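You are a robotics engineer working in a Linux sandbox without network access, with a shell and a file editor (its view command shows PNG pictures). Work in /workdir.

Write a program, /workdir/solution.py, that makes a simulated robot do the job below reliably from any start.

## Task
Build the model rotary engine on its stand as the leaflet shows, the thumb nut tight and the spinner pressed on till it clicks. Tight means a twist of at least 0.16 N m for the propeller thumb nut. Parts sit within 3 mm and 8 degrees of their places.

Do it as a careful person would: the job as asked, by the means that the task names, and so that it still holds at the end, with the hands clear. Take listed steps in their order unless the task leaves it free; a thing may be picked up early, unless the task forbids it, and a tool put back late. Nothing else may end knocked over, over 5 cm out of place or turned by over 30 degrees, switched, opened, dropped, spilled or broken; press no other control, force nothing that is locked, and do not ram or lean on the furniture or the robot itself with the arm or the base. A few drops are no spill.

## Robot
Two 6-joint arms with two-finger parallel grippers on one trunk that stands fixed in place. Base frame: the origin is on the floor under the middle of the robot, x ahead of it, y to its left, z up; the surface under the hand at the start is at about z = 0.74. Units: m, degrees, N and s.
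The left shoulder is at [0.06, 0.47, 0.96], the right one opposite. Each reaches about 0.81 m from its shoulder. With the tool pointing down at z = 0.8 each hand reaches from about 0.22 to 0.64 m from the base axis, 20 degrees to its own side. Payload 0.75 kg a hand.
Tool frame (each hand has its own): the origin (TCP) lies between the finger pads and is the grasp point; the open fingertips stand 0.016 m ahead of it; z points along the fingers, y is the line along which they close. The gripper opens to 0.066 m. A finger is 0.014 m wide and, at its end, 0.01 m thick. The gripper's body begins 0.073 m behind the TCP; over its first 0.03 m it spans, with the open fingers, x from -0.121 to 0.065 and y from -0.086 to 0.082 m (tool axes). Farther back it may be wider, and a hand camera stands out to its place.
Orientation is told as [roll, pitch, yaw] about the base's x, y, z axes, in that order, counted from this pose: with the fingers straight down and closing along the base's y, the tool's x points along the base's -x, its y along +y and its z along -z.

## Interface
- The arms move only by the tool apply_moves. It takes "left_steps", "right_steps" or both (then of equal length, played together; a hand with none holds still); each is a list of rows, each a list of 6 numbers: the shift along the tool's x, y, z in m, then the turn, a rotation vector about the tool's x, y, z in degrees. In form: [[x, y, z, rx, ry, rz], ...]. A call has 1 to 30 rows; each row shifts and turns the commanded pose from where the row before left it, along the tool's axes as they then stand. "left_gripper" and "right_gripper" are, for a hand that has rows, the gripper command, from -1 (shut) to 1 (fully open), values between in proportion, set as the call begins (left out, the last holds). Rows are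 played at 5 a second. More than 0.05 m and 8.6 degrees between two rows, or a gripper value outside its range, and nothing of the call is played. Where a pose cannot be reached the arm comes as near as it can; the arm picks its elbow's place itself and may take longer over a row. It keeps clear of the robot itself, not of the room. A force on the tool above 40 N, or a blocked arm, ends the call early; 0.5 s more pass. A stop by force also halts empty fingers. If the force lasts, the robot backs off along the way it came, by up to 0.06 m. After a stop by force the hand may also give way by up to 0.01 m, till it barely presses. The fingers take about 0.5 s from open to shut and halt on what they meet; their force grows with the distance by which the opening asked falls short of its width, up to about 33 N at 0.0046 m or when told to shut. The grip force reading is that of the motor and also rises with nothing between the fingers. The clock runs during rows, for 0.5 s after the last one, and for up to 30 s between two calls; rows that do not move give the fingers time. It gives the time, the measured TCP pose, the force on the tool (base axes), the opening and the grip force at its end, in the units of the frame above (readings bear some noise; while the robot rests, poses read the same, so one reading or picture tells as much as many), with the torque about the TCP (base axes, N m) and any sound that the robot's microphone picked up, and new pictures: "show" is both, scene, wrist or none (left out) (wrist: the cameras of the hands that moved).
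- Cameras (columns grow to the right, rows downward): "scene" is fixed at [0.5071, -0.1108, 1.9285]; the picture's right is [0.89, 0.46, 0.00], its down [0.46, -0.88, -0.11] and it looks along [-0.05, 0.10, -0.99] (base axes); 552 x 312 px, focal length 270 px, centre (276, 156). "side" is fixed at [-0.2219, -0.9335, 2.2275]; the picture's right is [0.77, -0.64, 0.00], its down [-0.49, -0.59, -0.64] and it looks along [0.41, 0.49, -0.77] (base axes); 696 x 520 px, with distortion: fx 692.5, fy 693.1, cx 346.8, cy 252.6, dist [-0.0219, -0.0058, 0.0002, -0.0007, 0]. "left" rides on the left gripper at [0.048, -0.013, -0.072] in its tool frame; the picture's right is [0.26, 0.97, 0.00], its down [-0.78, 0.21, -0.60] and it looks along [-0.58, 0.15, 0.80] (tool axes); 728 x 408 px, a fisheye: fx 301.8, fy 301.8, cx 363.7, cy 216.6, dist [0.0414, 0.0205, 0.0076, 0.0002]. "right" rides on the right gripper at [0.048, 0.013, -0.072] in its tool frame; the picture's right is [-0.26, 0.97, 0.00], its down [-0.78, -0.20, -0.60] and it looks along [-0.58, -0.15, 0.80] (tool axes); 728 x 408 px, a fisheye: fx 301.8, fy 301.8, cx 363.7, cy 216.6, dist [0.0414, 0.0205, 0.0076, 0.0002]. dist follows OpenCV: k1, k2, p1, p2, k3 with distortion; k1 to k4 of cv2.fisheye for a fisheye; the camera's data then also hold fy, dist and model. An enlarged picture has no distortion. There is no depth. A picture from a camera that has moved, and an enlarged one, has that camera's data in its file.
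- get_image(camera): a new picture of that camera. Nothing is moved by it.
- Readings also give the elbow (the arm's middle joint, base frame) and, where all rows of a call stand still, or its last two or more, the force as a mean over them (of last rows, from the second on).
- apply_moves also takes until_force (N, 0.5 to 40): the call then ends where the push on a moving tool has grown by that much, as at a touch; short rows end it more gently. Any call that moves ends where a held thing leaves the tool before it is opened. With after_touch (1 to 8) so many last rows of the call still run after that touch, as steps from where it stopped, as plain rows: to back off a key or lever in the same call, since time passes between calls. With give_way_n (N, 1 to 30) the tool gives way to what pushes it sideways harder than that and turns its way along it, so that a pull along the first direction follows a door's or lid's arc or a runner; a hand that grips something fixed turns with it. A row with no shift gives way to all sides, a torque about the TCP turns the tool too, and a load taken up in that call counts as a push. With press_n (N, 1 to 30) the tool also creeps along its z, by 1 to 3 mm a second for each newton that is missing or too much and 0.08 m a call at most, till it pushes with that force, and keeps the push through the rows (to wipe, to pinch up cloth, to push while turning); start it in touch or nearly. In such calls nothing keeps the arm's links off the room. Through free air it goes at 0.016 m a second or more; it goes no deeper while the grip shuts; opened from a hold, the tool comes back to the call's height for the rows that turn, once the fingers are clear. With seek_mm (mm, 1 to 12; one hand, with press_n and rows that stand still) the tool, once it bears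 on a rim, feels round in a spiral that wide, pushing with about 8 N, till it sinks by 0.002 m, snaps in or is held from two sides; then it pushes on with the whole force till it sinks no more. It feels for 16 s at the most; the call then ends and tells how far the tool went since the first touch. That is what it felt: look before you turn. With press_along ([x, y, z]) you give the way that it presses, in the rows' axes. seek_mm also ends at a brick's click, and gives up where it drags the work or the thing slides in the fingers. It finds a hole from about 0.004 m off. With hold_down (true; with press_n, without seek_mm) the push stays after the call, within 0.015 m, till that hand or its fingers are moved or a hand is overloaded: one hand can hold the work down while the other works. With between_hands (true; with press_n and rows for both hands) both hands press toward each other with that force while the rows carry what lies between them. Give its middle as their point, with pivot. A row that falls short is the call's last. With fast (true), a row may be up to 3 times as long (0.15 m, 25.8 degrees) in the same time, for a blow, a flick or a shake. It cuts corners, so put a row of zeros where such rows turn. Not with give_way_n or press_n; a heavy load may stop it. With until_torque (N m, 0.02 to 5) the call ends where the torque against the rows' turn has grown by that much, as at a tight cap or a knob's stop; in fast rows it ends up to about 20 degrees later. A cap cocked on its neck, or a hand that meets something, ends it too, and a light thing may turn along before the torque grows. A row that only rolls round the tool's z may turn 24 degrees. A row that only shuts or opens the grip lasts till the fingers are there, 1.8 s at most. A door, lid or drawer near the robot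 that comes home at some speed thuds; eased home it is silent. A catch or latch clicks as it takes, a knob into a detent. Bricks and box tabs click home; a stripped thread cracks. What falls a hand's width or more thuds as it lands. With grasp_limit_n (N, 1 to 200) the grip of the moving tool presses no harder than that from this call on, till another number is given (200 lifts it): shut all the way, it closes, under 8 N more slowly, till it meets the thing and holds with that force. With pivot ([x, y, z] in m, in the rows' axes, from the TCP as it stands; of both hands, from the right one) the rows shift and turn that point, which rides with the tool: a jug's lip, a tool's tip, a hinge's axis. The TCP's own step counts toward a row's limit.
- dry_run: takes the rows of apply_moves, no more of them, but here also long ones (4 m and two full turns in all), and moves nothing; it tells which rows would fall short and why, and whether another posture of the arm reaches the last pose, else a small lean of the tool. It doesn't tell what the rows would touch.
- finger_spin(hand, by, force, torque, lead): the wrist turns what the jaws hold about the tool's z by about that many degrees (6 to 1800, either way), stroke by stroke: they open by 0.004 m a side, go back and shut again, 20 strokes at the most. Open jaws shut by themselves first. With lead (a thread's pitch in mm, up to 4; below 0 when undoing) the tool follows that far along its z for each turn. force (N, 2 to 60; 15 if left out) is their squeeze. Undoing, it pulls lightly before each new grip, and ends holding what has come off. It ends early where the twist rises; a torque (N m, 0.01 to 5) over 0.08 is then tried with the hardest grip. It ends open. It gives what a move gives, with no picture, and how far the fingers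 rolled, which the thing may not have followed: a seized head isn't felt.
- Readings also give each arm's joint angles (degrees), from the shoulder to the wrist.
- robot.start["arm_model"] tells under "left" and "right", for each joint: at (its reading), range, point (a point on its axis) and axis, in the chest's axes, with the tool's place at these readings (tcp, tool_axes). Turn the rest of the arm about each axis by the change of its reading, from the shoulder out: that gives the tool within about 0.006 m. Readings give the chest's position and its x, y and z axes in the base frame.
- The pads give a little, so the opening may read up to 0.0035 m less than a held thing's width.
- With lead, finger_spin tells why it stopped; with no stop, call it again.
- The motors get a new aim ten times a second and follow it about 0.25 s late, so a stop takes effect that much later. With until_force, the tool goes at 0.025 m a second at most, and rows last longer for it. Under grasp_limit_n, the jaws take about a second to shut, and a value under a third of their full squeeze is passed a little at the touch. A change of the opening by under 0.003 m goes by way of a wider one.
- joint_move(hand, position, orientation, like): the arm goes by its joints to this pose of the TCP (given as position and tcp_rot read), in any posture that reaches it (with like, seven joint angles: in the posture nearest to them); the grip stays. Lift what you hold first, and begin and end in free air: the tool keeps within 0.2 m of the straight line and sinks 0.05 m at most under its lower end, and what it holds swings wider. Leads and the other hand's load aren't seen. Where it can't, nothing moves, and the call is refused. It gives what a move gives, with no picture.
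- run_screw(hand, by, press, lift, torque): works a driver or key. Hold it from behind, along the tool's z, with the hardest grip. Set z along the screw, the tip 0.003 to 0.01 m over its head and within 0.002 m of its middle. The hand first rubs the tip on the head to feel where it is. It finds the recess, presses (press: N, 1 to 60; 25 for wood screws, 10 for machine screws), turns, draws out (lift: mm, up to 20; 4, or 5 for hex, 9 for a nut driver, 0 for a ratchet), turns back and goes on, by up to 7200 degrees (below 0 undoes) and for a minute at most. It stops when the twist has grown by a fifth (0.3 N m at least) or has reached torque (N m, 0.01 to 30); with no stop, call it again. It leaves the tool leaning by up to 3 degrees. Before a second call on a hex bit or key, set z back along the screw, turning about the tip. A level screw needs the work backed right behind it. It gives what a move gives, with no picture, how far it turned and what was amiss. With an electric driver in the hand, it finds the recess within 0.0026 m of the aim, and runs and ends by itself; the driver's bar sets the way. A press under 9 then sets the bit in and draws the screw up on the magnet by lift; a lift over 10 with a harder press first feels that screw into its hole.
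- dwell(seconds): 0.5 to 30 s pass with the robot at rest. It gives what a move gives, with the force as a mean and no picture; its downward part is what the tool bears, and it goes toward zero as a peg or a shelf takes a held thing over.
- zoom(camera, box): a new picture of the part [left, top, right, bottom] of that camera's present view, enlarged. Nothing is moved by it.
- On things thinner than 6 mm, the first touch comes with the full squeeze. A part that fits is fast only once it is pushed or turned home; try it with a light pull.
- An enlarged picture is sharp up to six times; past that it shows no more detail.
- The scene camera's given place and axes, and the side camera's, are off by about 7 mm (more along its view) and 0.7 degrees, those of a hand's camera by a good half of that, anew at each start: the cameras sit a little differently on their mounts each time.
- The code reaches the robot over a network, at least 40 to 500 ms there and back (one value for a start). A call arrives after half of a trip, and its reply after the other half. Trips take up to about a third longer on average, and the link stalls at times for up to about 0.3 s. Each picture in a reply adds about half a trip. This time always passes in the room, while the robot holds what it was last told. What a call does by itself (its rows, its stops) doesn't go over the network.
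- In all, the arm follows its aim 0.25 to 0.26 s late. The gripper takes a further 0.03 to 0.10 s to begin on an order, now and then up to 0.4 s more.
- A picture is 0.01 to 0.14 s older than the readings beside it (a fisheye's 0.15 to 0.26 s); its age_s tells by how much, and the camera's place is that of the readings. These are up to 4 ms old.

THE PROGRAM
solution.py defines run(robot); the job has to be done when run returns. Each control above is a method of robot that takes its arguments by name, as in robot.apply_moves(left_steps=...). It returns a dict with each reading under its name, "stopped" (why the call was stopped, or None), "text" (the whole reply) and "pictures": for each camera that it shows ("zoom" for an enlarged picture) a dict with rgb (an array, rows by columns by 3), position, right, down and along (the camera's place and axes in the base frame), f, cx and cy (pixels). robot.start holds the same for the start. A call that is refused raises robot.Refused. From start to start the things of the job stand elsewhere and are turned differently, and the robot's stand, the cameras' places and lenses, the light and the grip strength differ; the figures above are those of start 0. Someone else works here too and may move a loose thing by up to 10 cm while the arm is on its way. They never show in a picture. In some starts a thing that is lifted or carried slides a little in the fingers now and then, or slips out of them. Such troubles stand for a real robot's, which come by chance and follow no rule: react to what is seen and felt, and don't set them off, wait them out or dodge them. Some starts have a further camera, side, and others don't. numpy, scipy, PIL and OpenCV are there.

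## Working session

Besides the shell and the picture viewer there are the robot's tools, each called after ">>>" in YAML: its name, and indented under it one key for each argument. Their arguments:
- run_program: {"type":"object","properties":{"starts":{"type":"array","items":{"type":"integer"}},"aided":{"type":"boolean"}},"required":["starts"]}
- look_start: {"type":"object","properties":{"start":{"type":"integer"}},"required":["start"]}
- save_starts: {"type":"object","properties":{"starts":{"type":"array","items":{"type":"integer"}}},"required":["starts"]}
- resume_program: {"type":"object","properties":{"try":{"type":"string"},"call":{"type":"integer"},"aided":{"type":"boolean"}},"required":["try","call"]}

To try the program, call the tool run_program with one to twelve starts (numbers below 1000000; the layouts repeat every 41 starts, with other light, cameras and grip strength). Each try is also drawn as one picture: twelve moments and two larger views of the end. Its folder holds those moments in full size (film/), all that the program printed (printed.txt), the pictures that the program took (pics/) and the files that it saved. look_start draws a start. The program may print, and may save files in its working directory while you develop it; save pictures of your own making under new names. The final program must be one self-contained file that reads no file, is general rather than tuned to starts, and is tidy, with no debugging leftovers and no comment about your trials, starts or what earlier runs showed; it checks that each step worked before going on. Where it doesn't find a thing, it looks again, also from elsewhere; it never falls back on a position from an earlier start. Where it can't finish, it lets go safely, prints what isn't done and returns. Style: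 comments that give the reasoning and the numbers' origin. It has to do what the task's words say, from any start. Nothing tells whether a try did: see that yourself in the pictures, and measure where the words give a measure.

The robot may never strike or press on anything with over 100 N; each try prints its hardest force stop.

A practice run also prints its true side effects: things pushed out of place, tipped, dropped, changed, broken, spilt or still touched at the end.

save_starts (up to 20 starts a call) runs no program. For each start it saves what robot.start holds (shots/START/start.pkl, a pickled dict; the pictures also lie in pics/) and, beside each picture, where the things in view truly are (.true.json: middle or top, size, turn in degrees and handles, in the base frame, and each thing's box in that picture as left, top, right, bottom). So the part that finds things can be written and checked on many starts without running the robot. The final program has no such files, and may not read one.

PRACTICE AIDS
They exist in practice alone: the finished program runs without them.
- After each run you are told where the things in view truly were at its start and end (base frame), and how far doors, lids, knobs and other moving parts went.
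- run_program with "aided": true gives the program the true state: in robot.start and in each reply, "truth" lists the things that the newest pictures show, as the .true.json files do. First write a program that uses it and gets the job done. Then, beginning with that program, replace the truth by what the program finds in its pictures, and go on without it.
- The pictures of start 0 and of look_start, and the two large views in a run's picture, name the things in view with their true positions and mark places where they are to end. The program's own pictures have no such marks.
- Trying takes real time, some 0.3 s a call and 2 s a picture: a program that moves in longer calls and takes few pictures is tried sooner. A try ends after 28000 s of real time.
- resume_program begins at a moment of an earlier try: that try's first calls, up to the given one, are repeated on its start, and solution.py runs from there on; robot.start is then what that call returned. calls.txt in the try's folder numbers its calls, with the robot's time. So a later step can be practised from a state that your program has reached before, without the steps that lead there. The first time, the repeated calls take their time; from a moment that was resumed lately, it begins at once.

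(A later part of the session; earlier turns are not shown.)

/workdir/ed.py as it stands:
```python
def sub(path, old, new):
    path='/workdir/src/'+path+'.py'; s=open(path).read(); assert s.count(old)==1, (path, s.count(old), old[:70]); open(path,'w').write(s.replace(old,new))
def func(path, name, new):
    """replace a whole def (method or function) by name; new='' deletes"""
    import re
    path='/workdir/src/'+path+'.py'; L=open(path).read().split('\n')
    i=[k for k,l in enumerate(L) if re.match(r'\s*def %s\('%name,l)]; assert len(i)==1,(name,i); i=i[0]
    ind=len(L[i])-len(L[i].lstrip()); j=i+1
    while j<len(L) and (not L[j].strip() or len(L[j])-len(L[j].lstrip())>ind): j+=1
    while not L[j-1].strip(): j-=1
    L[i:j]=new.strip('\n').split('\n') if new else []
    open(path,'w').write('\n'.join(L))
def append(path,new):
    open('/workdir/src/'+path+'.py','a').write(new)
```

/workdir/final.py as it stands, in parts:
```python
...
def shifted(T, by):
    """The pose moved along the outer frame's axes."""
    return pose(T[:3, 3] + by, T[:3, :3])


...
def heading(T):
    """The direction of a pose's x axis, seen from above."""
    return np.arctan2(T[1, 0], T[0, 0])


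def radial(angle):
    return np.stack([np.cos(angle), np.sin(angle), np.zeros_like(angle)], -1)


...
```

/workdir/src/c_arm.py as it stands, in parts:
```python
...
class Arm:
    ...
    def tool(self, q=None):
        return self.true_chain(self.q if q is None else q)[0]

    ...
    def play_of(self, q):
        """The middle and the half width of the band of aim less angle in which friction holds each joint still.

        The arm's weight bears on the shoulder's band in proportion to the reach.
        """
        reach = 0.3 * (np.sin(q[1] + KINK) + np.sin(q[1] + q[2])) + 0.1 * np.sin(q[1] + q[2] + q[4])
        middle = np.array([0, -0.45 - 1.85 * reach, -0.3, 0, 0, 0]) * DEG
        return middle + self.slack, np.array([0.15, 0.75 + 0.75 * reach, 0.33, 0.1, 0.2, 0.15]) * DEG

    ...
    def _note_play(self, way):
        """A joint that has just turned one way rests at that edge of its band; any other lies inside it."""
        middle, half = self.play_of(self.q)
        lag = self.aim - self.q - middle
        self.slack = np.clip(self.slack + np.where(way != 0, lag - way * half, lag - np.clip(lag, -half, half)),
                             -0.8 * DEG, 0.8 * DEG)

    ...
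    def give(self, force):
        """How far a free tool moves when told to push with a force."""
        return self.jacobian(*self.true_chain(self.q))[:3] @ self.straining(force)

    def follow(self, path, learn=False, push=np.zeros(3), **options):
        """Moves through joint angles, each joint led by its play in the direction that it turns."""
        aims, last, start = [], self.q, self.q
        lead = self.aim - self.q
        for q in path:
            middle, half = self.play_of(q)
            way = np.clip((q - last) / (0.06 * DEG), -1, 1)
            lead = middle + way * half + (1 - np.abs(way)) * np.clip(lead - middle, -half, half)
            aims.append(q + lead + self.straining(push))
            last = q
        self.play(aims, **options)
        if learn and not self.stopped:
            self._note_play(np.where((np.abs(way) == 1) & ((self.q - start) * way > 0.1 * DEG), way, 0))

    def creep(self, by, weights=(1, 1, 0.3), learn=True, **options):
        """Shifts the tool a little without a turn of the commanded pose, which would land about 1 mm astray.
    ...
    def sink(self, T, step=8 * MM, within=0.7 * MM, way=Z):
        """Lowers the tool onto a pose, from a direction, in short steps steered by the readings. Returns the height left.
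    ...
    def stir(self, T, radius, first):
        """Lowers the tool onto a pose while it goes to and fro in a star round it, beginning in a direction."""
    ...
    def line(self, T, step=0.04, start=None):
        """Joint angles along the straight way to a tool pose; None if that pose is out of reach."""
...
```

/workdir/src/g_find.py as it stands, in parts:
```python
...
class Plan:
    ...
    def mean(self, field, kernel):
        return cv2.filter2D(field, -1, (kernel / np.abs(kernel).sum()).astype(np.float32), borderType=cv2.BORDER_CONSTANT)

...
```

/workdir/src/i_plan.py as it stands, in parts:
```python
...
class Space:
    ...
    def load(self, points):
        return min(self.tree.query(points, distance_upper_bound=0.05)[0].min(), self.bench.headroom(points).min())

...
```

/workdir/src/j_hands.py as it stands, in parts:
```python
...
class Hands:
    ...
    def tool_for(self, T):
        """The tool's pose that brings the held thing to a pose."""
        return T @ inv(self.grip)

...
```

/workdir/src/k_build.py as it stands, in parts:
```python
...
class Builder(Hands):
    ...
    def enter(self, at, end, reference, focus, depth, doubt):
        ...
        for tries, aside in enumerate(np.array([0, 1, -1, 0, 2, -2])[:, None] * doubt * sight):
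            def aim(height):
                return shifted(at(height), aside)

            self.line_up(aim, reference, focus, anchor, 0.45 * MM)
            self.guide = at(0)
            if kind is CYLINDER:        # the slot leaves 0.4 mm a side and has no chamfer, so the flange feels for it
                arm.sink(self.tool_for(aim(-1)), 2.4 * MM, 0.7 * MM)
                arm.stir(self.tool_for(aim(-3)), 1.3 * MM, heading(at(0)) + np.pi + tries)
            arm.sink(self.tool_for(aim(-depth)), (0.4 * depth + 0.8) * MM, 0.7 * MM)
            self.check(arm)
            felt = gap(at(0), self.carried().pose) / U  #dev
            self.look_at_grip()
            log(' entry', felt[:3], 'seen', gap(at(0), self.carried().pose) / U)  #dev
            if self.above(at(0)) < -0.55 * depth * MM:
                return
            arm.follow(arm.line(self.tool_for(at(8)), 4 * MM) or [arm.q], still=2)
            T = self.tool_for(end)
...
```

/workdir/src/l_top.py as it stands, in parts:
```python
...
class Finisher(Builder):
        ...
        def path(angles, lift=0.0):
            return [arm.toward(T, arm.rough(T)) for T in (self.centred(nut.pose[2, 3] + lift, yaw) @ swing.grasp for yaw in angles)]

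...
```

>>> run_program:
  starts: [427,423,411,412,451]
  aided: true

```text
start 427: the program ran to its end; ended at 103 s after 112 calls; force stops 0; side effects: none; picture: runs/032_start427/film.png
truly, at the start (base frame, m): mounting ring middle [0.585, 0.16, 0.755], turned 89.0 degrees; intake pipe ring middle [0.698, 0.276, 0.757], turned -2.0 degrees; crankcase middle [0.459, -0.463, 0.757], turned 54.0 degrees; finned cylinder middle [0.443, 0.112, 0.763], turned -159.0 degrees; finned cylinder middle [0.543, 0.228, 0.763], turned -34.0 degrees; finned cylinder middle [0.442, -0.108, 0.763], turned 72.0 degrees; finned cylinder middle [0.356, 0.09, 0.763], turned -162.0 degrees; finned cylinder middle [0.515, 0.111, 0.763], turned -53.0 degrees; finned cylinder middle [0.419, 0.362, 0.763], turned 91.0 degrees; finned cylinder middle [0.569, 0.329, 0.763], turned -93.0 degrees; finned cylinder middle [0.478, 0.401, 0.763], turned 98.0 degrees; finned cylinder middle [0.414, 0.285, 0.763], turned -148.0 degrees; crankcase cover middle [0.608, -0.158, 0.754], turned 147.0 degrees; push rod ring middle [0.656, -0.369, 0.756], turned -147.0 degrees; propeller boss middle [0.499, -0.179, 0.754], turned 13.0 degrees; wooden propeller middle [0.369, -0.092, 0.756], turned -81.0 degrees
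truly, at the end (base frame, m): mounting ring middle [0.585, 0.16, 0.755], turned 89.0 degrees; intake pipe ring middle [0.698, 0.276, 0.757], turned -2.0 degrees; crankcase middle [0.459, -0.463, 0.757], turned 54.0 degrees; finned cylinder middle [0.443, 0.112, 0.763], turned -159.0 degrees; finned cylinder middle [0.543, 0.228, 0.763], turned -34.0 degrees; finned cylinder middle [0.442, -0.108, 0.763], turned 72.0 degrees; finned cylinder middle [0.356, 0.09, 0.763], turned -162.0 degrees; finned cylinder middle [0.515, 0.111, 0.763], turned -53.0 degrees; finned cylinder middle [0.419, 0.362, 0.763], turned 91.0 degrees; finned cylinder middle [0.569, 0.329, 0.763], turned -93.0 degrees; finned cylinder middle [0.478, 0.401, 0.763], turned 98.0 degrees; finned cylinder middle [0.414, 0.285, 0.763], turned -148.0 degrees; crankcase cover middle [0.608, -0.158, 0.754], turned 147.0 degrees; push rod ring middle [0.656, -0.369, 0.756], turned -147.0 degrees; propeller boss middle [0.499, -0.179, 0.754], turned 13.0 degrees; wooden propeller middle [0.369, -0.092, 0.756], turned -81.0 degrees

start 423: the program ran to its end; ended at 109 s after 112 calls; force stops 0; side effects: none; picture: runs/032_start423/film.png
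truly, at the start (base frame, m): mounting ring middle [0.65, 0.135, 0.755], turned -103.0 degrees; intake pipe ring middle [0.695, 0.361, 0.757], turned -177.0 degrees; crankcase middle [0.633, -0.231, 0.759], turned 30.0 degrees; finned cylinder middle [0.528, 0.344, 0.763], turned -81.0 degrees; finned cylinder middle [0.398, 0.316, 0.763], turned 167.0 degrees; finned cylinder middle [0.497, 0.414, 0.763], turned -37.0 degrees; finned cylinder middle [0.59, 0.487, 0.75], turned -29.0 degrees; finned cylinder middle [0.447, 0.156, 0.763], turned 68.0 degrees; finned cylinder middle [0.417, 0.247, 0.763], turned 134.0 degrees; finned cylinder middle [0.565, 0.185, 0.763], turned -59.0 degrees; finned cylinder middle [0.345, 0.4, 0.763], turned -97.0 degrees; finned cylinder middle [0.394, 0.488, 0.753], turned 98.0 degrees; crankcase cover middle [0.6, -0.097, 0.754], turned 17.0 degrees; push rod ring middle [0.631, -0.382, 0.756], turned 98.0 degrees; propeller boss middle [0.506, -0.208, 0.754], turned 96.0 degrees; wooden propeller middle [0.424, -0.036, 0.756], turned 79.0 degrees
truly, at the end (base frame, m): mounting ring middle [0.65, 0.135, 0.755], turned -103.0 degrees; intake pipe ring middle [0.695, 0.361, 0.757], turned -177.0 degrees; crankcase middle [0.633, -0.231, 0.759], turned 30.0 degrees; finned cylinder middle [0.528, 0.344, 0.763], turned -81.0 degrees; finned cylinder middle [0.398, 0.316, 0.763], turned 167.0 degrees; finned cylinder middle [0.497, 0.414, 0.763], turned -37.0 degrees; finned cylinder middle [0.59, 0.487, 0.75], turned -29.0 degrees; finned cylinder middle [0.447, 0.156, 0.763], turned 68.0 degrees; finned cylinder middle [0.417, 0.247, 0.763], turned 134.0 degrees; finned cylinder middle [0.565, 0.185, 0.763], turned -59.0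 degrees; finned cylinder middle [0.345, 0.4, 0.763], turned -97.0 degrees; finned cylinder middle [0.394, 0.488, 0.753], turned 98.0 degrees; crankcase cover middle [0.6, -0.097, 0.754], turned 17.0 degrees; push rod ring middle [0.631, -0.382, 0.756], turned 98.0 degrees; propeller boss middle [0.506, -0.208, 0.754], turned 96.0 degrees; wooden propeller middle [0.424, -0.036, 0.756], turned 79.0 degrees

start 411: the program ran to its end; ended at 118 s after 112 calls; force stops 0; side effects: none; picture: runs/032_start411/film.png
truly, at the start (base frame, m): mounting ring middle [0.605, 0.138, 0.755], turned 4.0 degrees; intake pipe ring middle [0.576, 0.407, 0.757], turned -101.0 degrees; crankcase middle [0.545, -0.197, 0.759], turned 2.0 degrees; finned cylinder middle [0.437, 0.344, 0.763], turned -3.0 degrees; finned cylinder middle [0.318, 0.232, 0.763], turned -133.0 degrees; finned cylinder middle [0.511, 0.145, 0.763], turned 38.0 degrees; finned cylinder middle [0.366, 0.459, 0.763], turned 98.0 degrees; finned cylinder middle [0.419, 0.131, 0.763], turned 60.0 degrees; finned cylinder middle [0.378, 0.302, 0.763], turned 88.0 degrees; finned cylinder middle [0.404, 0.381, 0.763], turned -4.0 degrees; finned cylinder middle [0.497, 0.277, 0.763], turned 180.0 degrees; finned cylinder middle [0.613, 0.041, 0.763], turned -105.0 degrees; crankcase cover middle [0.446, -0.133, 0.754], turned -32.0 degrees; push rod ring middle [0.647, -0.332, 0.756], turned -95.0 degrees; propeller boss middle [0.482, -0.309, 0.754], turned 44.0 degrees; wooden propeller middle [0.342, 0.025, 0.765], turned -90.0 degrees
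truly, at the end (base frame, m): mounting ring middle [0.605, 0.138, 0.755], turned 4.0 degrees; intake pipe ring middle [0.576, 0.407, 0.757], turned -101.0 degrees; crankcase middle [0.545, -0.197, 0.759], turned 2.0 degrees; finned cylinder middle [0.437, 0.344, 0.763], turned -3.0 degrees; finned cylinder middle [0.318, 0.232, 0.763], turned -133.0 degrees; finned cylinder middle [0.511, 0.145, 0.763], turned 39.0 degrees; finned cylinder middle [0.366, 0.459, 0.763], turned 98.0 degrees; finned cylinder middle [0.419, 0.131, 0.763], turned 60.0 degrees; finned cylinder middle [0.378, 0.302, 0.763], turned 88.0 degrees; finned cylinder middle [0.404, 0.381, 0.763], turned -4.0 degrees; finned cylinder middle [0.497, 0.277, 0.763], turned 180.0 degrees; finned cylinder middle [0.613, 0.041, 0.763], turned -105.0 degrees; crankcase cover middle [0.446, -0.133, 0.754], turned -32.0 degrees; push rod ring middle [0.647, -0.332, 0.756], turned -95.0 degrees; propeller boss middle [0.482, -0.309, 0.754], turned 44.0 degrees; wooden propeller middle [0.342, 0.025, 0.765], turned -90.0 degrees

start 412: the program ran to its end; ended at 103 s after 112 calls; force stops 0; side effects: none; picture: runs/032_start412/film.png
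truly, at the start (base frame, m): mounting ring middle [0.563, 0.152, 0.755], turned -23.0 degrees; intake pipe ring middle [0.636, 0.364, 0.757], turned 67.0 degrees; crankcase middle [0.585, -0.149, 0.759], turned -90.0 degrees; finned cylinder middle [0.289, 0.486, 0.749], turned 37.0 degrees; finned cylinder middle [0.297, 0.304, 0.763], turned -64.0 degrees; finned cylinder middle [0.298, -0.087, 0.763], turned -107.0 degrees; finned cylinder middle [0.475, 0.26, 0.763], turned 102.0 degrees; finned cylinder middle [0.393, 0.225, 0.763], turned 11.0 degrees; finned cylinder middle [0.452, 0.187, 0.763], turned 84.0 degrees; finned cylinder middle [0.455, 0.466, 0.76], turned -134.0 degrees; finned cylinder middle [0.493, 0.331, 0.763], turned -10.0 degrees; finned cylinder middle [0.391, 0.406, 0.763], turned -80.0 degrees; crankcase cover middle [0.416, -0.096, 0.754], turned -103.0 degrees; push rod ring middle [0.602, -0.363, 0.756], turned -26.0 degrees; propeller boss middle [0.488, -0.188, 0.754], turned -141.0 degrees; wooden propeller middle [0.388, 0.052, 0.757], turned 96.0 degrees
truly, at the end (base frame, m): mounting ring middle [0.563, 0.152, 0.755], turned -23.0 degrees; intake pipe ring middle [0.636, 0.364, 0.757], turned 67.0 degrees; crankcase middle [0.585, -0.149, 0.759], turned -90.0 degrees; finned cylinder middle [0.289, 0.486, 0.749], turned 37.0 degrees; finned cylinder middle [0.297, 0.304, 0.763], turned -64.0 degrees; finned cylinder middle [0.298, -0.087, 0.763], turned -107.0 degrees; finned cylinder middle [0.475, 0.26, 0.763], turned 102.0 degrees; finned cylinder middle [0.393, 0.225, 0.763], turned 11.0 degrees; finned cylinder middle [0.452, 0.187, 0.763], turned 84.0 degrees; finned cylinder middle [0.455, 0.466, 0.76], turned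 -134.0 degrees; finned cylinder middle [0.493, 0.331, 0.763], turned -10.0 degrees; finned cylinder middle [0.391, 0.406, 0.763], turned -80.0 degrees; crankcase cover middle [0.416, -0.096, 0.754], turned -103.0 degrees; push rod ring middle [0.602, -0.363, 0.756], turned -26.0 degrees; propeller boss middle [0.488, -0.188, 0.754], turned -141.0 degrees; wooden propeller middle [0.388, 0.052, 0.757], turned 96.0 degrees

start 451: the program ran to its end; ended at 123 s after 112 calls; force stops 0; side effects: none; picture: runs/032_start451/film.png
truly, at the start (base frame, m): mounting ring middle [0.612, 0.283, 0.755], turned -115.0 degrees; intake pipe ring middle [0.572, 0.431, 0.757], turned 118.0 degrees; crankcase middle [0.469, -0.242, 0.759], turned -31.0 degrees; finned cylinder middle [0.5, 0.292, 0.763], turned -153.0 degrees; finned cylinder middle [0.421, 0.149, 0.763], turned -177.0 degrees; finned cylinder middle [0.32, 0.322, 0.763], turned 128.0 degrees; finned cylinder middle [0.534, 0.226, 0.763], turned 93.0 degrees; finned cylinder middle [0.598, 0.108, 0.763], turned 78.0 degrees; finned cylinder middle [0.598, 0.032, 0.763], turned -89.0 degrees; finned cylinder middle [0.403, 0.42, 0.763], turned -7.0 degrees; finned cylinder middle [0.303, 0.194, 0.763], turned 7.0 degrees; finned cylinder middle [0.504, 0.158, 0.763], turned -66.0 degrees; crankcase cover middle [0.466, -0.094, 0.754], turned 168.0 degrees; push rod ring middle [0.65, -0.318, 0.756], turned 156.0 degrees; propeller boss middle [0.411, -0.42, 0.75], turned -43.0 degrees; wooden propeller middle [0.342, 0.025, 0.765], turned -90.0 degrees
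truly, at the end (base frame, m): mounting ring middle [0.612, 0.283, 0.755], turned -115.0 degrees; intake pipe ring middle [0.572, 0.431, 0.757], turned 118.0 degrees; crankcase middle [0.469, -0.242, 0.759], turned -31.0 degrees; finned cylinder middle [0.5, 0.292, 0.763], turned -153.0 degrees; finned cylinder middle [0.421, 0.149, 0.763], turned -177.0 degrees; finned cylinder middle [0.32, 0.322, 0.763], turned 128.0 degrees; finned cylinder middle [0.534, 0.226, 0.763], turned 93.0 degrees; finned cylinder middle [0.598, 0.108, 0.763], turned 78.0 degrees; finned cylinder middle [0.598, 0.032, 0.763], turned -89.0 degrees; finned cylinder middle [0.403, 0.42, 0.763], turned -7.0 degrees; finned cylinder middle [0.303, 0.194, 0.763], turned 7.0 degrees; finned cylinder middle [0.504, 0.158, 0.763], turned -66.0 degrees; crankcase cover middle [0.466, -0.094, 0.754], turned 168.0 degrees; push rod ring middle [0.65, -0.318, 0.756], turned 156.0 degrees; propeller boss middle [0.411, -0.42, 0.75], turned -43.0 degrees; wooden propeller middle [0.342, 0.025, 0.765], turned -90.0 degrees
```

```bash
cd /workdir && cat > t27.py <<'E'
import pickle,glob,numpy as np,cv2
DEG=np.pi/180
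img=np.full((5*230,3*430,3),255,np.uint8)
for r,d in enumerate(sorted(glob.glob('runs/032_*'))):
    D=pickle.load(open(d+'/D.pkl','rb'))
    for c,key in enumerate([('right',0),('left',0),('left',1)]):
        E=[e for e in D if e[:2]==key]
        ox,oy=c*430+10,r*230+115
        cv2.line(img,(ox,oy),(ox+410,oy),(200,200,200))
        out=[]
        for j,col,sc in((1,(0,0,255),45),(2,(255,0,0),45)):
            lag=np.array([(e[3][j]-e[4][j]-e[5][j])/DEG for e in E]); half=E[0][6][j]/DEG
            for s in(1,-1): cv2.line(img,(ox,int(oy-s*half*sc)),(ox+410,int(oy-s*half*sc)),tuple(min(255,x+170) for x in col))
            cv2.polylines(img,[np.int32(np.c_[ox+np.arange(len(E))*12,oy-lag*sc])],False,col,1,cv2.LINE_AA)
            out.append('j%d hi %.2f %.2f lo %.2f model %.2f slack %.2f'%(j,lag[:5].mean(),lag[-6:].mean(),lag[12:16].mean(),half,E[0][7][j]/DEG))
        z=np.array([e[8][2] for e in E]); cv2.polylines(img,[np.int32(np.c_[ox+np.arange(len(E))*12,oy-(z-z[0])*4000])],False,(0,150,0),1,cv2.LINE_AA)
        cv2.putText(img,d[-3:]+str(key),(ox,oy-100),0,.45,(0,0,0)); print(d[-3:],key,*out)
cv2.imwrite('v/a.png',img)
E
python3 t27.py
```

```text
411 ('right', 0) j1 hi 1.07 1.06 lo 0.05 model 1.19 slack -0.06 j2 hi 0.31 0.38 lo -0.65 model 0.33 slack -0.03
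411 ('left', 0) j1 hi 1.29 1.21 lo 0.44 model 1.19 slack 0.03 j2 hi 0.01 0.08 lo -0.84 model 0.33 slack -0.41
411 ('left', 1) j1 hi 1.26 1.22 lo -0.25 model 1.06 slack 0.14 j2 hi 0.22 0.17 lo -0.94 model 0.33 slack -0.08
412 ('right', 0) j1 hi 1.04 1.05 lo 0.11 model 1.19 slack -0.06 j2 hi 0.76 0.63 lo -0.32 model 0.33 slack 0.26
412 ('left', 0) j1 hi 1.13 1.08 lo 0.19 model 1.19 slack -0.07 j2 hi 0.50 0.50 lo -0.50 model 0.33 slack 0.18
412 ('left', 1) j1 hi 1.24 1.18 lo -0.28 model 1.06 slack 0.11 j2 hi 0.22 0.22 lo -0.75 model 0.33 slack -0.11
423 ('right', 0) j1 hi 1.24 1.16 lo 0.21 model 1.19 slack 0.27 j2 hi 0.12 0.09 lo -0.57 model 0.33 slack -0.41
423 ('left', 0) j1 hi 1.22 1.19 lo 0.40 model 1.19 slack -0.01 j2 hi -0.07 -0.03 lo -1.13 model 0.33 slack -0.47
423 ('left', 1) j1 hi 1.08 1.12 lo -0.43 model 1.06 slack 0.02 j2 hi 0.41 0.28 lo -0.58 model 0.33 slack -0.05
427 ('right', 0) j1 hi 0.95 0.95 lo 0.08 model 1.19 slack -0.17 j2 hi 0.56 0.52 lo -0.46 model 0.33 slack -0.11
427 ('left', 0) j1 hi 0.90 1.06 lo -0.06 model 1.19 slack -0.43 j2 hi 0.71 0.38 lo -0.39 model 0.33 slack 0.80
427 ('left', 1) j1 hi 1.18 1.16 lo -0.35 model 1.07 slack 0.12 j2 hi 0.23 0.13 lo -0.85 model 0.33 slack -0.03
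451 ('right', 0) j1 hi 0.92 0.75 lo -0.10 model 1.19 slack -0.05 j2 hi 0.68 0.65 lo -0.04 model 0.33 slack -0.07
451 ('left', 0) j1 hi 1.36 1.01 lo 0.29 model 1.19 slack 0.28 j2 hi -0.33 0.52 lo -0.97 model 0.33 slack -0.80
451 ('left', 1) j1 hi 1.10 1.07 lo -0.28 model 1.06 slack -0.06 j2 hi 0.36 0.54 lo -0.40 model 0.33 slack 0.29
```

View /workdir/v/a.png

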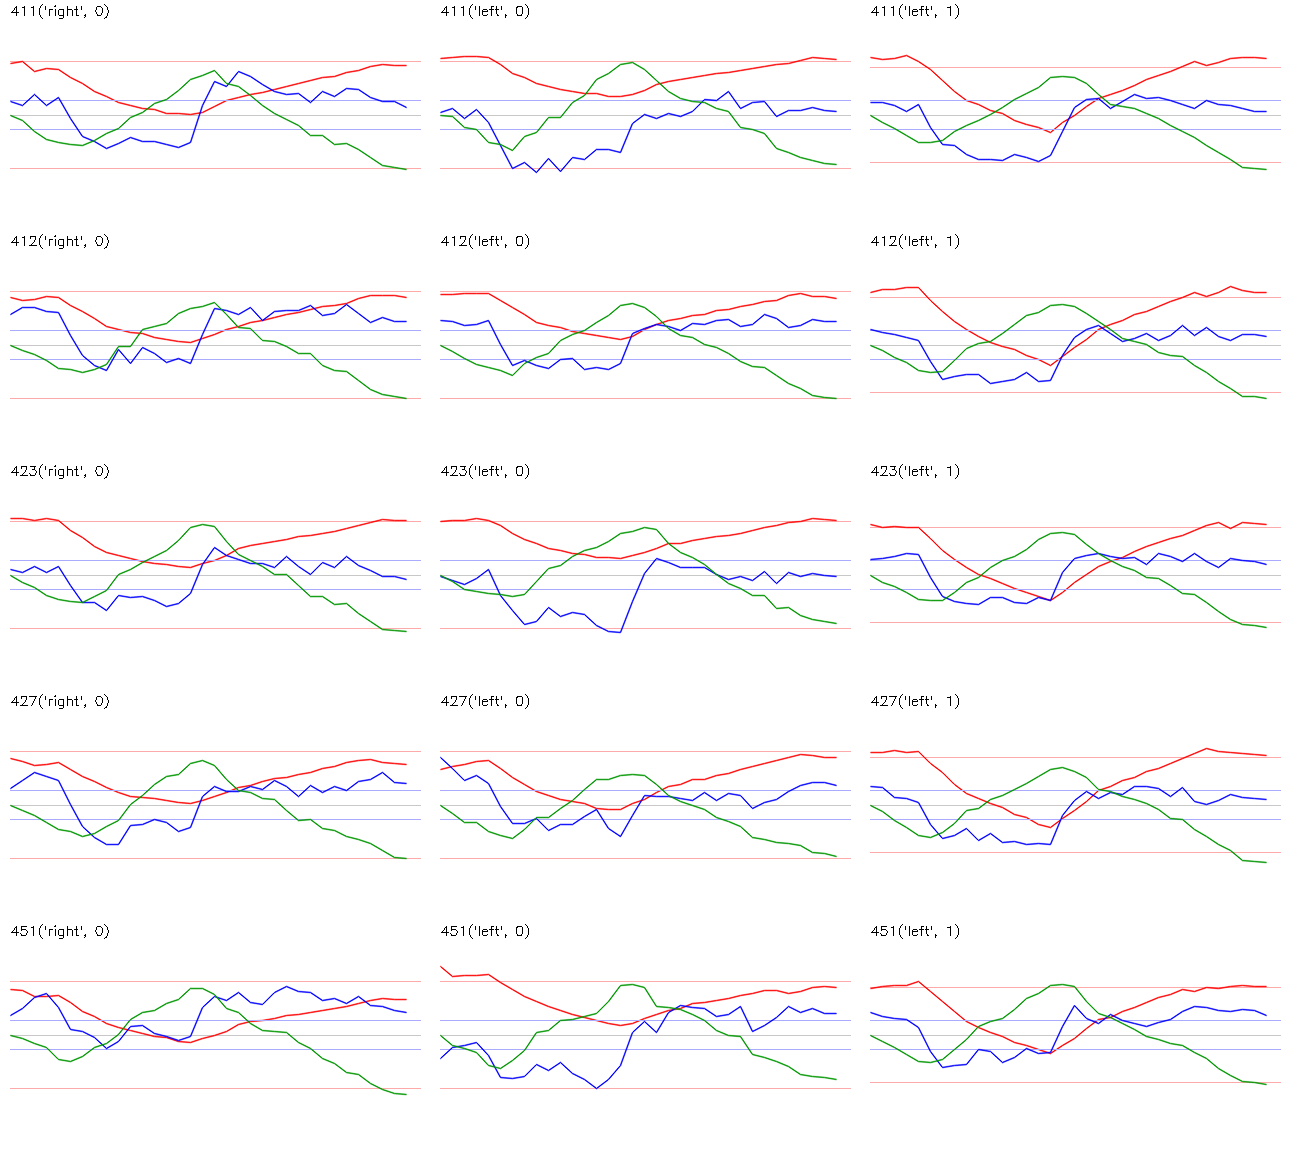

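```bash
cd /workdir && python3 - <<'E'
import pickle,numpy as np
np.set_printoptions(precision=2,suppress=True,linewidth=200)
DEG=np.pi/180
for d,key in(('427',('left',0)),('411',('left',1))):
    D=[e for e in pickle.load(open('runs/032_start%s/D.pkl'%d,'rb')) if e[:2]==key]
    print(D[0][4]/DEG)
    for a,b in zip(D,D[1:]): print('%5.1f'%b[2],'daim',((b[3]-a[3])/DEG)[[1,2,4]],'dq',((b[4]-a[4])/DEG)[[1,2,4]],'lag',((b[3]-b[4]-b[5])/DEG)[[1,2,4]],'d',(b[8]-a[8])*1e3,b[9])
E
```

```text
[41.81 38.76 59.78  0.17 46.88 -0.22]
 -1.5 daim [ 0.05  0.2  -0.25] dq [-0.02  0.44 -0.38] lag [ 0.85  0.82 -0.75] d [-0.46  0.27 -2.2 ] [2.1, -0.7, 2.9]
 -1.5 daim [ 0.05  0.2  -0.25] dq [ 0.    0.47 -0.61] lag [ 0.9   0.55 -0.4 ] d [ 0.18  0.22 -2.21] [2.6, -2.2, 2.9]
 -1.5 daim [ 0.05  0.2  -0.25] dq [-0.01  0.1  -0.3 ] lag [ 0.96  0.66 -0.35] d [ 0.4 -0.3 -0. ] [1.8, -1.1, 3.2]
 -1.5 daim [ 0.05  0.2  -0.25] dq [ 0.02  0.38 -0.32] lag [ 0.99  0.48 -0.29] d [-0.32  0.42 -2.3 ] [2.7, -2.0, 3.4]
  4.0 daim [-0.17 -0.48  0.64] dq [0.02 0.04 0.22] lag [ 0.8  -0.04  0.14] d [-0.45  0.64 -0.9 ] [-4.4, 5.0, 0.5]
  4.0 daim [-0.16 -0.49  0.65] dq [ 0.03 -0.12  0.62] lag [ 0.61 -0.41  0.18] d [-1.33  0.53 -0.71] [-7.8, 7.7, -1.7]
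  4.0 daim [-0.15 -0.51  0.66] dq [ 0.01 -0.52  0.69] lag [ 0.45 -0.4   0.15] d [-0.11 -0.07  2.2 ] [-6.5, 6.5, -2.4]
  4.0 daim [-0.14 -0.53  0.67] dq [ 0.01 -0.64  0.74] lag [ 0.3  -0.29  0.08] d [ 0.22 -0.12  3.  ] [-6.9, 6.0, -2.9]
  2.5 daim [-0.09 -0.33  0.42] dq [-0.01 -0.05  0.22] lag [ 0.22 -0.57  0.27] d [-0.52  0.11  0.01] [-6.1, 6.1, -1.8]
  2.5 daim [-0.05 -0.38  0.44] dq [ 0.04 -0.51  0.51] lag [ 0.13 -0.44  0.2 ] d [ 0.27 -0.28  2.2 ] [-5.2, 5.4, -3.1]
  2.5 daim [-0.05 -0.39  0.44] dq [-0.01 -0.39  0.43] lag [ 0.09 -0.44  0.22] d [ 0.04 -0.23  2.08] [-6.6, 5.0, -2.3]
  2.5 daim [-0.05 -0.4   0.44] dq [ 0.02 -0.58  0.59] lag [ 0.02 -0.26  0.07] d [ 0.31 -0.21  2.81] [-5.5, 5.3, -3.4]
  2.5 daim [-0.04 -0.41  0.45] dq [ 0.06 -0.57  0.45] lag [-0.07 -0.1   0.06] d [ 0.34 -0.64  2.5 ] [-5.4, 6.2, -3.5]
  2.5 daim [-0.04 -0.42  0.45] dq [-0.02  0.    0.21] lag [-0.09 -0.52  0.3 ] d [-0.49  0.39 -0.21] [-3.1, 4.3, -2.3]
  2.5 daim [-0.03 -0.42  0.45] dq [-0.02 -0.25  0.46] lag [-0.1 -0.7  0.3] d [-0.37  0.27  1.09] [-4.8, 4.9, -3.4]
 -4.0 daim [ 0.09  0.6  -0.7 ] dq [-0.04  0.15 -0.43] lag [ 0.03 -0.24  0.03] d [ 0.52 -0.52  0.23] [7.5, -5.8, 1.1]
 -4.0 daim [ 0.1   0.59 -0.69] dq [ 0.01  0.16 -0.51] lag [ 0.12  0.2  -0.15] d [ 0.67 -0.67 -0.21] [6.3, -4.8, 2.8]
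 -4.0 daim [ 0.11  0.57 -0.69] dq [-0.04  0.6  -0.78] lag [ 0.27  0.18 -0.06] d [ 0.11 -0.1  -2.31] [6.1, -4.9, 2.1]
 -4.0 daim [ 0.12  0.56 -0.68] dq [-0.01  0.54 -0.58] lag [ 0.41  0.19 -0.15] d [-0.36 -0.02 -2.59] [3.9, -4.1, 2.6]
 -2.0 daim [ 0.07  0.26 -0.33] dq [ 0.02  0.32 -0.43] lag [ 0.46  0.13 -0.06] d [ 0.14  0.05 -1.71] [3.0, -3.7, 2.5]
 -2.0 daim [ 0.05  0.3  -0.35] dq [-0.05  0.33 -0.4 ] lag [ 0.56  0.1  -0.  ] d [-0.15 -0.13 -1.  ] [4.6, -3.5, 3.1]
 -2.0 daim [ 0.05  0.29 -0.34] dq [ 0.05  0.11 -0.29] lag [ 0.56  0.28 -0.06] d [ 0.38 -0.2  -0.8 ] [2.9, -3.9, 2.4]
 -2.0 daim [ 0.06  0.29 -0.34] dq [-0.05  0.46 -0.31] lag [ 0.66  0.11 -0.08] d [-0.5   0.61 -2.11] [4.0, -3.2, 3.1]
 -2.0 daim [ 0.06  0.28 -0.34] dq [ 0.03  0.14 -0.21] lag [ 0.7   0.25 -0.22] d [-0.17 -0.31 -0.88] [3.3, -4.1, 2.2]
 -2.0 daim [ 0.06  0.28 -0.34] dq [-0.03  0.32 -0.35] lag [ 0.78  0.2  -0.21] d [-0.09  0.19 -1.32] [3.8, -2.2, 4.2]
 -2.0 daim [ 0.06  0.27 -0.34] dq [-0.01  0.55 -0.54] lag [ 0.85 -0.07 -0.01] d [-0.32  0.42 -2.8 ] [2.8, -3.6, 2.6]
 -2.0 daim [ 0.07  0.27 -0.33] dq [ 0.    0.14 -0.26] lag [ 0.91  0.06 -0.08] d [ 0.11 -0.21 -0.5 ] [3.5, -2.9, 2.8]
 -2.0 daim [ 0.07  0.26 -0.33] dq [ 0.    0.2  -0.34] lag [ 0.98  0.12 -0.07] d [ 0.11 -0.21 -0.79] [2.7, -2.2, 3.0]
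 -2.0 daim [ 0.07  0.26 -0.33] dq [-0.01  0.09 -0.2 ] lag [ 1.06  0.29 -0.21] d [ 0.29 -0.   -0.2 ] [2.5, -1.7, 2.9]
 -2.0 daim [ 0.07  0.26 -0.33] dq [ 0.    0.11 -0.2 ] lag [ 1.13  0.44 -0.34] d [ 0.1  -0.12 -0.4 ] [1.5, -1.4, 3.4]
 -2.0 daim [ 0.08  0.25 -0.33] dq [ 0.11  0.2  -0.37] lag [ 1.1   0.49 -0.3 ] d [-0.01 -0.38 -1.91] [1.9, -0.8, 3.5]
  0.0 daim [-0.01  0.02 -0.01] dq [ 0.02  0.01 -0.01] lag [ 1.06  0.5  -0.29] d [-0.    0.   -0.29] [0.9, -0.9, 2.8]
  0.0 daim [0. 0. 0.] dq [ 0.02  0.07 -0.05] lag [ 1.05  0.43 -0.25] d [-0.03  0.19 -0.59] [1.2, -1.7, 4.0]
[31.18 14.77 92.08  0.32 72.9  -0.38]
 -1.5 daim [ 0.08  0.17 -0.26] dq [ 0.12  0.18 -0.32] lag [ 1.24  0.27 -0.01] d [ 0.29  0.12 -1.8 ] [1.4, -1.2, 3.2]
 -1.5 daim [ 0.09  0.17 -0.26] dq [ 0.06  0.23 -0.28] lag [1.26 0.21 0.01] d [-0.18  0.09 -1.61] [1.0, -0.5, 3.7]
 -1.5 daim [ 0.09  0.17 -0.26] dq [ 0.04  0.3  -0.33] lag [1.31 0.08 0.08] d [-0.4   0.12 -1.78] [0.8, -1.3, 3.8]
 -1.5 daim [ 0.09  0.17 -0.26] dq [ 0.21  0.02 -0.1 ] lag [ 1.2   0.24 -0.08] d [ 0.3   0.09 -1.59] [0.1, -0.5, 3.1]
  4.0 daim [-0.23 -0.47  0.69] dq [-0.03  0.05  0.22] lag [ 1.   -0.28  0.39] d [-1.01  0.32 -0.03] [-1.9, 2.1, -1.3]
  4.0 daim [-0.22 -0.47  0.69] dq [ 0.01 -0.1   0.69] lag [ 0.76 -0.65  0.4 ] d [-1.41  1.38  0.41] [-5.1, 3.5, -1.9]
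  4.0 daim [-0.22 -0.48  0.7 ] dq [ 0.01 -0.46  0.63] lag [ 0.53 -0.67  0.46] d [0.21 0.09 2.2 ] [-5.4, 2.9, -2.4]
  4.0 daim [-0.21 -0.49  0.7 ] dq [-0.01 -0.28  0.71] lag [ 0.33 -0.88  0.45] d [-0.79  0.69  1.5 ] [-4.7, 3.1, -3.2]
  2.5 daim [-0.13 -0.31  0.44] dq [-0.03 -0.19  0.28] lag [ 0.24 -1.    0.61] d [-0.17 -0.3   1.21] [-3.8, 2.8, -3.7]
  2.5 daim [-0.12 -0.32  0.44] dq [ 0.01 -0.33  0.39] lag [ 0.11 -0.98  0.65] d [ 0.28 -0.09  1.6 ] [-3.7, 2.3, -3.7]
  2.5 daim [-0.12 -0.32  0.44] dq [-0.04 -0.28  0.43] lag [ 0.03 -1.02  0.67] d [-0.18 -0.12  1.69] [-3.6, 3.4, -3.1]
  2.5 daim [-0.12 -0.32  0.44] dq [ 0.03 -0.46  0.55] lag [-0.12 -0.88  0.55] d [ 0.33 -0.15  2.12] [-3.2, 1.6, -3.8]
  2.5 daim [-0.11 -0.33  0.44] dq [-0.03 -0.26  0.32] lag [-0.2  -0.95  0.68] d [0.22 0.07 1.5 ] [-4.3, 2.1, -4.5]
  2.5 daim [-0.11 -0.33  0.44] dq [-0.02 -0.26  0.42] lag [-0.29 -1.03  0.7 ] d [-0.22  0.02  1.47] [-3.1, 2.0, -4.7]
  2.5 daim [-0.1  -0.34  0.44] dq [-0.01 -0.46  0.46] lag [-0.38 -0.91  0.68] d [ 0.53 -0.32  2.42] [-2.3, 1.4, -3.4]
 -4.0 daim [ 0.16  0.55 -0.71] dq [-0.06  0.01 -0.26] lag [-0.16 -0.36  0.23] d [ 0.72 -0.51  0.38] [3.3, -2.2, 0.4]
 -4.0 daim [ 0.18  0.53 -0.71] dq [ 0.02 -0.   -0.52] lag [-0.    0.17  0.04] d [ 1.59 -0.9  -0.19] [6.9, -2.5, 1.7]
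 -4.0 daim [ 0.19  0.52 -0.7 ] dq [-0.    0.34 -0.66] lag [ 0.19  0.35 -0.01] d [ 0.52 -0.4  -1.71] [5.2, -2.2, 2.9]
 -4.0 daim [ 0.2   0.51 -0.7 ] dq [ 0.02  0.48 -0.72] lag [0.36 0.37 0.  ] d [ 0.18  0.01 -2.6 ] [4.5, -2.2, 2.5]
 -2.0 daim [ 0.1   0.25 -0.35] dq [ 0.02  0.47 -0.45] lag [0.45 0.15 0.11] d [-0.61  0.41 -2.49] [4.9, -1.6, 2.0]
 -2.0 daim [ 0.1   0.25 -0.35] dq [ 0.    0.1  -0.26] lag [0.55 0.29 0.02] d [ 0.29 -0.29 -0.52] [3.9, -2.5, 3.3]
 -2.0 daim [ 0.11  0.24 -0.35] dq [ 0.01  0.09 -0.2 ] lag [ 0.65  0.45 -0.13] d [ 0.19 -0.19 -0.5 ] [3.2, -2.2, 3.4]
 -2.0 daim [ 0.11  0.24 -0.35] dq [-0.03  0.32 -0.38] lag [ 0.78  0.37 -0.09] d [-0.19  0.19 -1.41] [3.8, -0.6, 3.5]
 -2.0 daim [ 0.11  0.24 -0.35] dq [ 0.    0.21 -0.45] lag [0.89 0.39 0.01] d [ 0.41 -0.3  -1.08] [1.7, -1.3, 2.8]
 -2.0 daim [ 0.11  0.23 -0.35] dq [ 0.04  0.3  -0.38] lag [0.96 0.33 0.04] d [-0.21  0.01 -1.8 ] [2.5, -1.4, 3.6]
 -2.0 daim [ 0.11  0.23 -0.35] dq [ 0.    0.32 -0.4 ] lag [1.07 0.24 0.1 ] d [-0.19  0.09 -1.59] [1.8, -1.1, 3.6]
 -2.0 daim [ 0.12  0.23 -0.35] dq [-0.01  0.31 -0.29] lag [1.2  0.16 0.05] d [-0.49  0.29 -1.5 ] [2.6, -0.4, 2.3]
 -2.0 daim [ 0.12  0.23 -0.35] dq [ 0.21  0.07 -0.41] lag [1.1  0.31 0.11] d [ 0.88 -0.49 -1.9 ] [1.4, -1.1, 2.9]
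 -2.0 daim [ 0.12  0.22 -0.34] dq [ 0.05  0.31 -0.31] lag [1.17 0.23 0.07] d [-0.38  0.38 -1.9 ] [1.1, -1.1, 4.2]
 -2.0 daim [ 0.12  0.22 -0.34] dq [ 0.04  0.24 -0.36] lag [1.25 0.21 0.09] d [-0.02  0.01 -1.54] [2.0, -1.5, 3.3]
 -2.0 daim [ 0.12  0.22 -0.34] dq [ 0.1   0.29 -0.33] lag [1.28 0.14 0.07] d [-0.48 -0.   -2.15] [1.3, -1.1, 3.1]
  0.0 daim [ 0. -0.  0.] dq [ 0.01  0.05 -0.  ] lag [1.27 0.08 0.08] d [-0.23  0.12 -0.31] [1.3, -0.6, 3.2]
  0.0 daim [0. 0. 0.] dq [0.03 0.01 0.01] lag [1.25 0.08 0.07] d [ 0.02  0.18 -0.21] [0.0, 0.7, 2.7]
```

```bash
cd /workdir && python3 - <<'E'
from ed import *
sub('c_arm','0.75 + 0.75 * reach, 0.33, 0.1','0.75 + 0.75 * reach, 0.4, 0.1')
sub('c_arm','''        self.slack = np.clip(self.slack + np.where(way != 0, lag - way * half, lag - np.clip(lag, -half, half)),
                             -0.8 * DEG, 0.8 * DEG)''','''        self.slack = (self.slack + np.where(way != 0, lag - way * half, lag - np.clip(lag, -half, half))).clip(-2 * DEG, 2 * DEG)''')
sub('c_arm','''        aims, last, start = [], self.q, self.q
''','''        if np.abs(path[-1] - self.q).max() > 8 * DEG:       # most of a large slack belongs to the posture that is left
            self.slack = self.slack.clip(-0.6 * DEG, 0.6 * DEG)
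        aims, last, start = [], self.q, self.q
''')
func('c_arm','sink','''    def sink(self, T, step=8 * MM, within=0.7 * MM, way=Z, free=2 * MM):
        """Lowers the tool onto a pose, from a direction, in short steps steered by the readings. Returns the height left.

        More than free above the pose a stall is put down to the joints' friction, and the steps go on adding up,
        to about 10 N at most. Lower down it is taken for a touch, and each step asks only for itself.
        """
        stalls, owed, slack = 0, 0.0, self.slack
        while owed < self.give(10 * Z)[2]:
            miss = gap(self.tool(), T)[:3]
            touched = stalls * (miss[2] > -free)
            if miss[2] > -within or touched > 1 or stalls > 4 or stalls and self.stopped:
                break
            down, height = min(max(-0.8 * miss[2], 1 * MM), 2.5 * MM if stalls else step), self.tool()[2, 3]
            aside = miss + way / way[2] * max(-miss[2] - down, 0)
            self.creep(np.r_[aside[:2] * (not touched), -down - 2 * MM * touched], learn=not touched)
            owed += down + 2 * MM * touched - (height - self.tool()[2, 3])
            stalls = stalls + 1 if height - self.tool()[2, 3] < 0.25 * down or self.stopped else 0
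            slack = slack if stalls else self.slack
            log('   sink', gap(T, self.tool()) / U, self.stopped or '', self.slack[1:3] / DEG, level=2)  #dev
        self.slack = slack      # what a touch has held back is no friction
        return self.tool()[2, 3] - T[2, 3]
''')
func('c_arm','stir','''    def stir(self, T, radius, first, free):
        """Lowers the tool onto a pose while it goes to and fro in a star round it, beginning in a direction.

        The push grows slowly from nothing, and only the star's points that are less than free above the pose count.
        """
        done = 0
        for i in range(14):
            miss = gap(self.tool(), shifted(T, radius * radial(first + i * 225 * DEG)))[:3]
            if done == 8 or miss[2] > -0.3 * MM or self.stopped:
                return
            aloft = miss[2] < -free
            done += not aloft
            self.creep(np.r_[miss[:2], -MM * (1.5 if aloft else min(0.4 + 0.4 * done, 2))], learn=aloft)
            log('   stir', gap(T, self.tool()) / U, self.stopped or '', self.slack[1:3] / DEG, level=2)  #dev
''')
sub('k_build','arm.stir(self.tool_for(aim(-3)), 1.3 * MM, heading(at(0)) + np.pi + tries)','arm.stir(self.tool_for(aim(-3)), 1.3 * MM, heading(at(0)) + np.pi + tries, 4 * MM)')
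sub('k_build','arm.sink(self.tool_for(aim(-depth)), (0.4 * depth + 0.8) * MM, 0.7 * MM)','arm.sink(self.tool_for(aim(-depth)), (0.4 * depth + 0.8) * MM, 0.7 * MM, free=(depth + 1.2) * MM)')
E
grep -n "\.sink(\|\.follow(\[\]\|follow(arm.line" src/*.py | cut -c1-170
```

```text
src/j_hands.py:59:                arm.follow(arm.line(arm.looking(middle + [0.1 * x, 0.19 * y * way, 0], 0.36, -way * swing * DEG)), learn=True, still=3)
src/j_hands.py:62:            arm.follow(arm.line(self.parking(arm)))
src/j_hands.py:131:        arm.follow(arm.line(T, 10 * MM) or [arm.toward(T, arm.q)], **options)
src/j_hands.py:267:        left = arm.sink(shifted(T, back), way=way)
src/j_hands.py:275:            arm.sink(shifted(T, -2 * MM * Z), 2.5 * MM)
src/j_hands.py:479:        arm.sink(self.tool_for(move.goal.pose), 5 * MM, 0.3 * MM)
src/k_build.py:63:                arm.sink(self.tool_for(aim(-1)), 2.4 * MM, 0.7 * MM)
src/k_build.py:65:            arm.sink(self.tool_for(aim(-depth)), (0.4 * depth + 0.8) * MM, 0.7 * MM, free=(depth + 1.2) * MM)
src/k_build.py:72:            arm.follow(arm.line(self.tool_for(at(8)), 4 * MM) or [arm.q], still=2)
src/k_build.py:115:            arm.follow(arm.line(self.tool_for(at(14)), 8 * MM) or [arm.q], learn=True, still=2)
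src/l_top.py:198:            self.holder.sink(shifted(self.holder.tool(), -Z * self.carried().cloud()[:, 2].min()))
```

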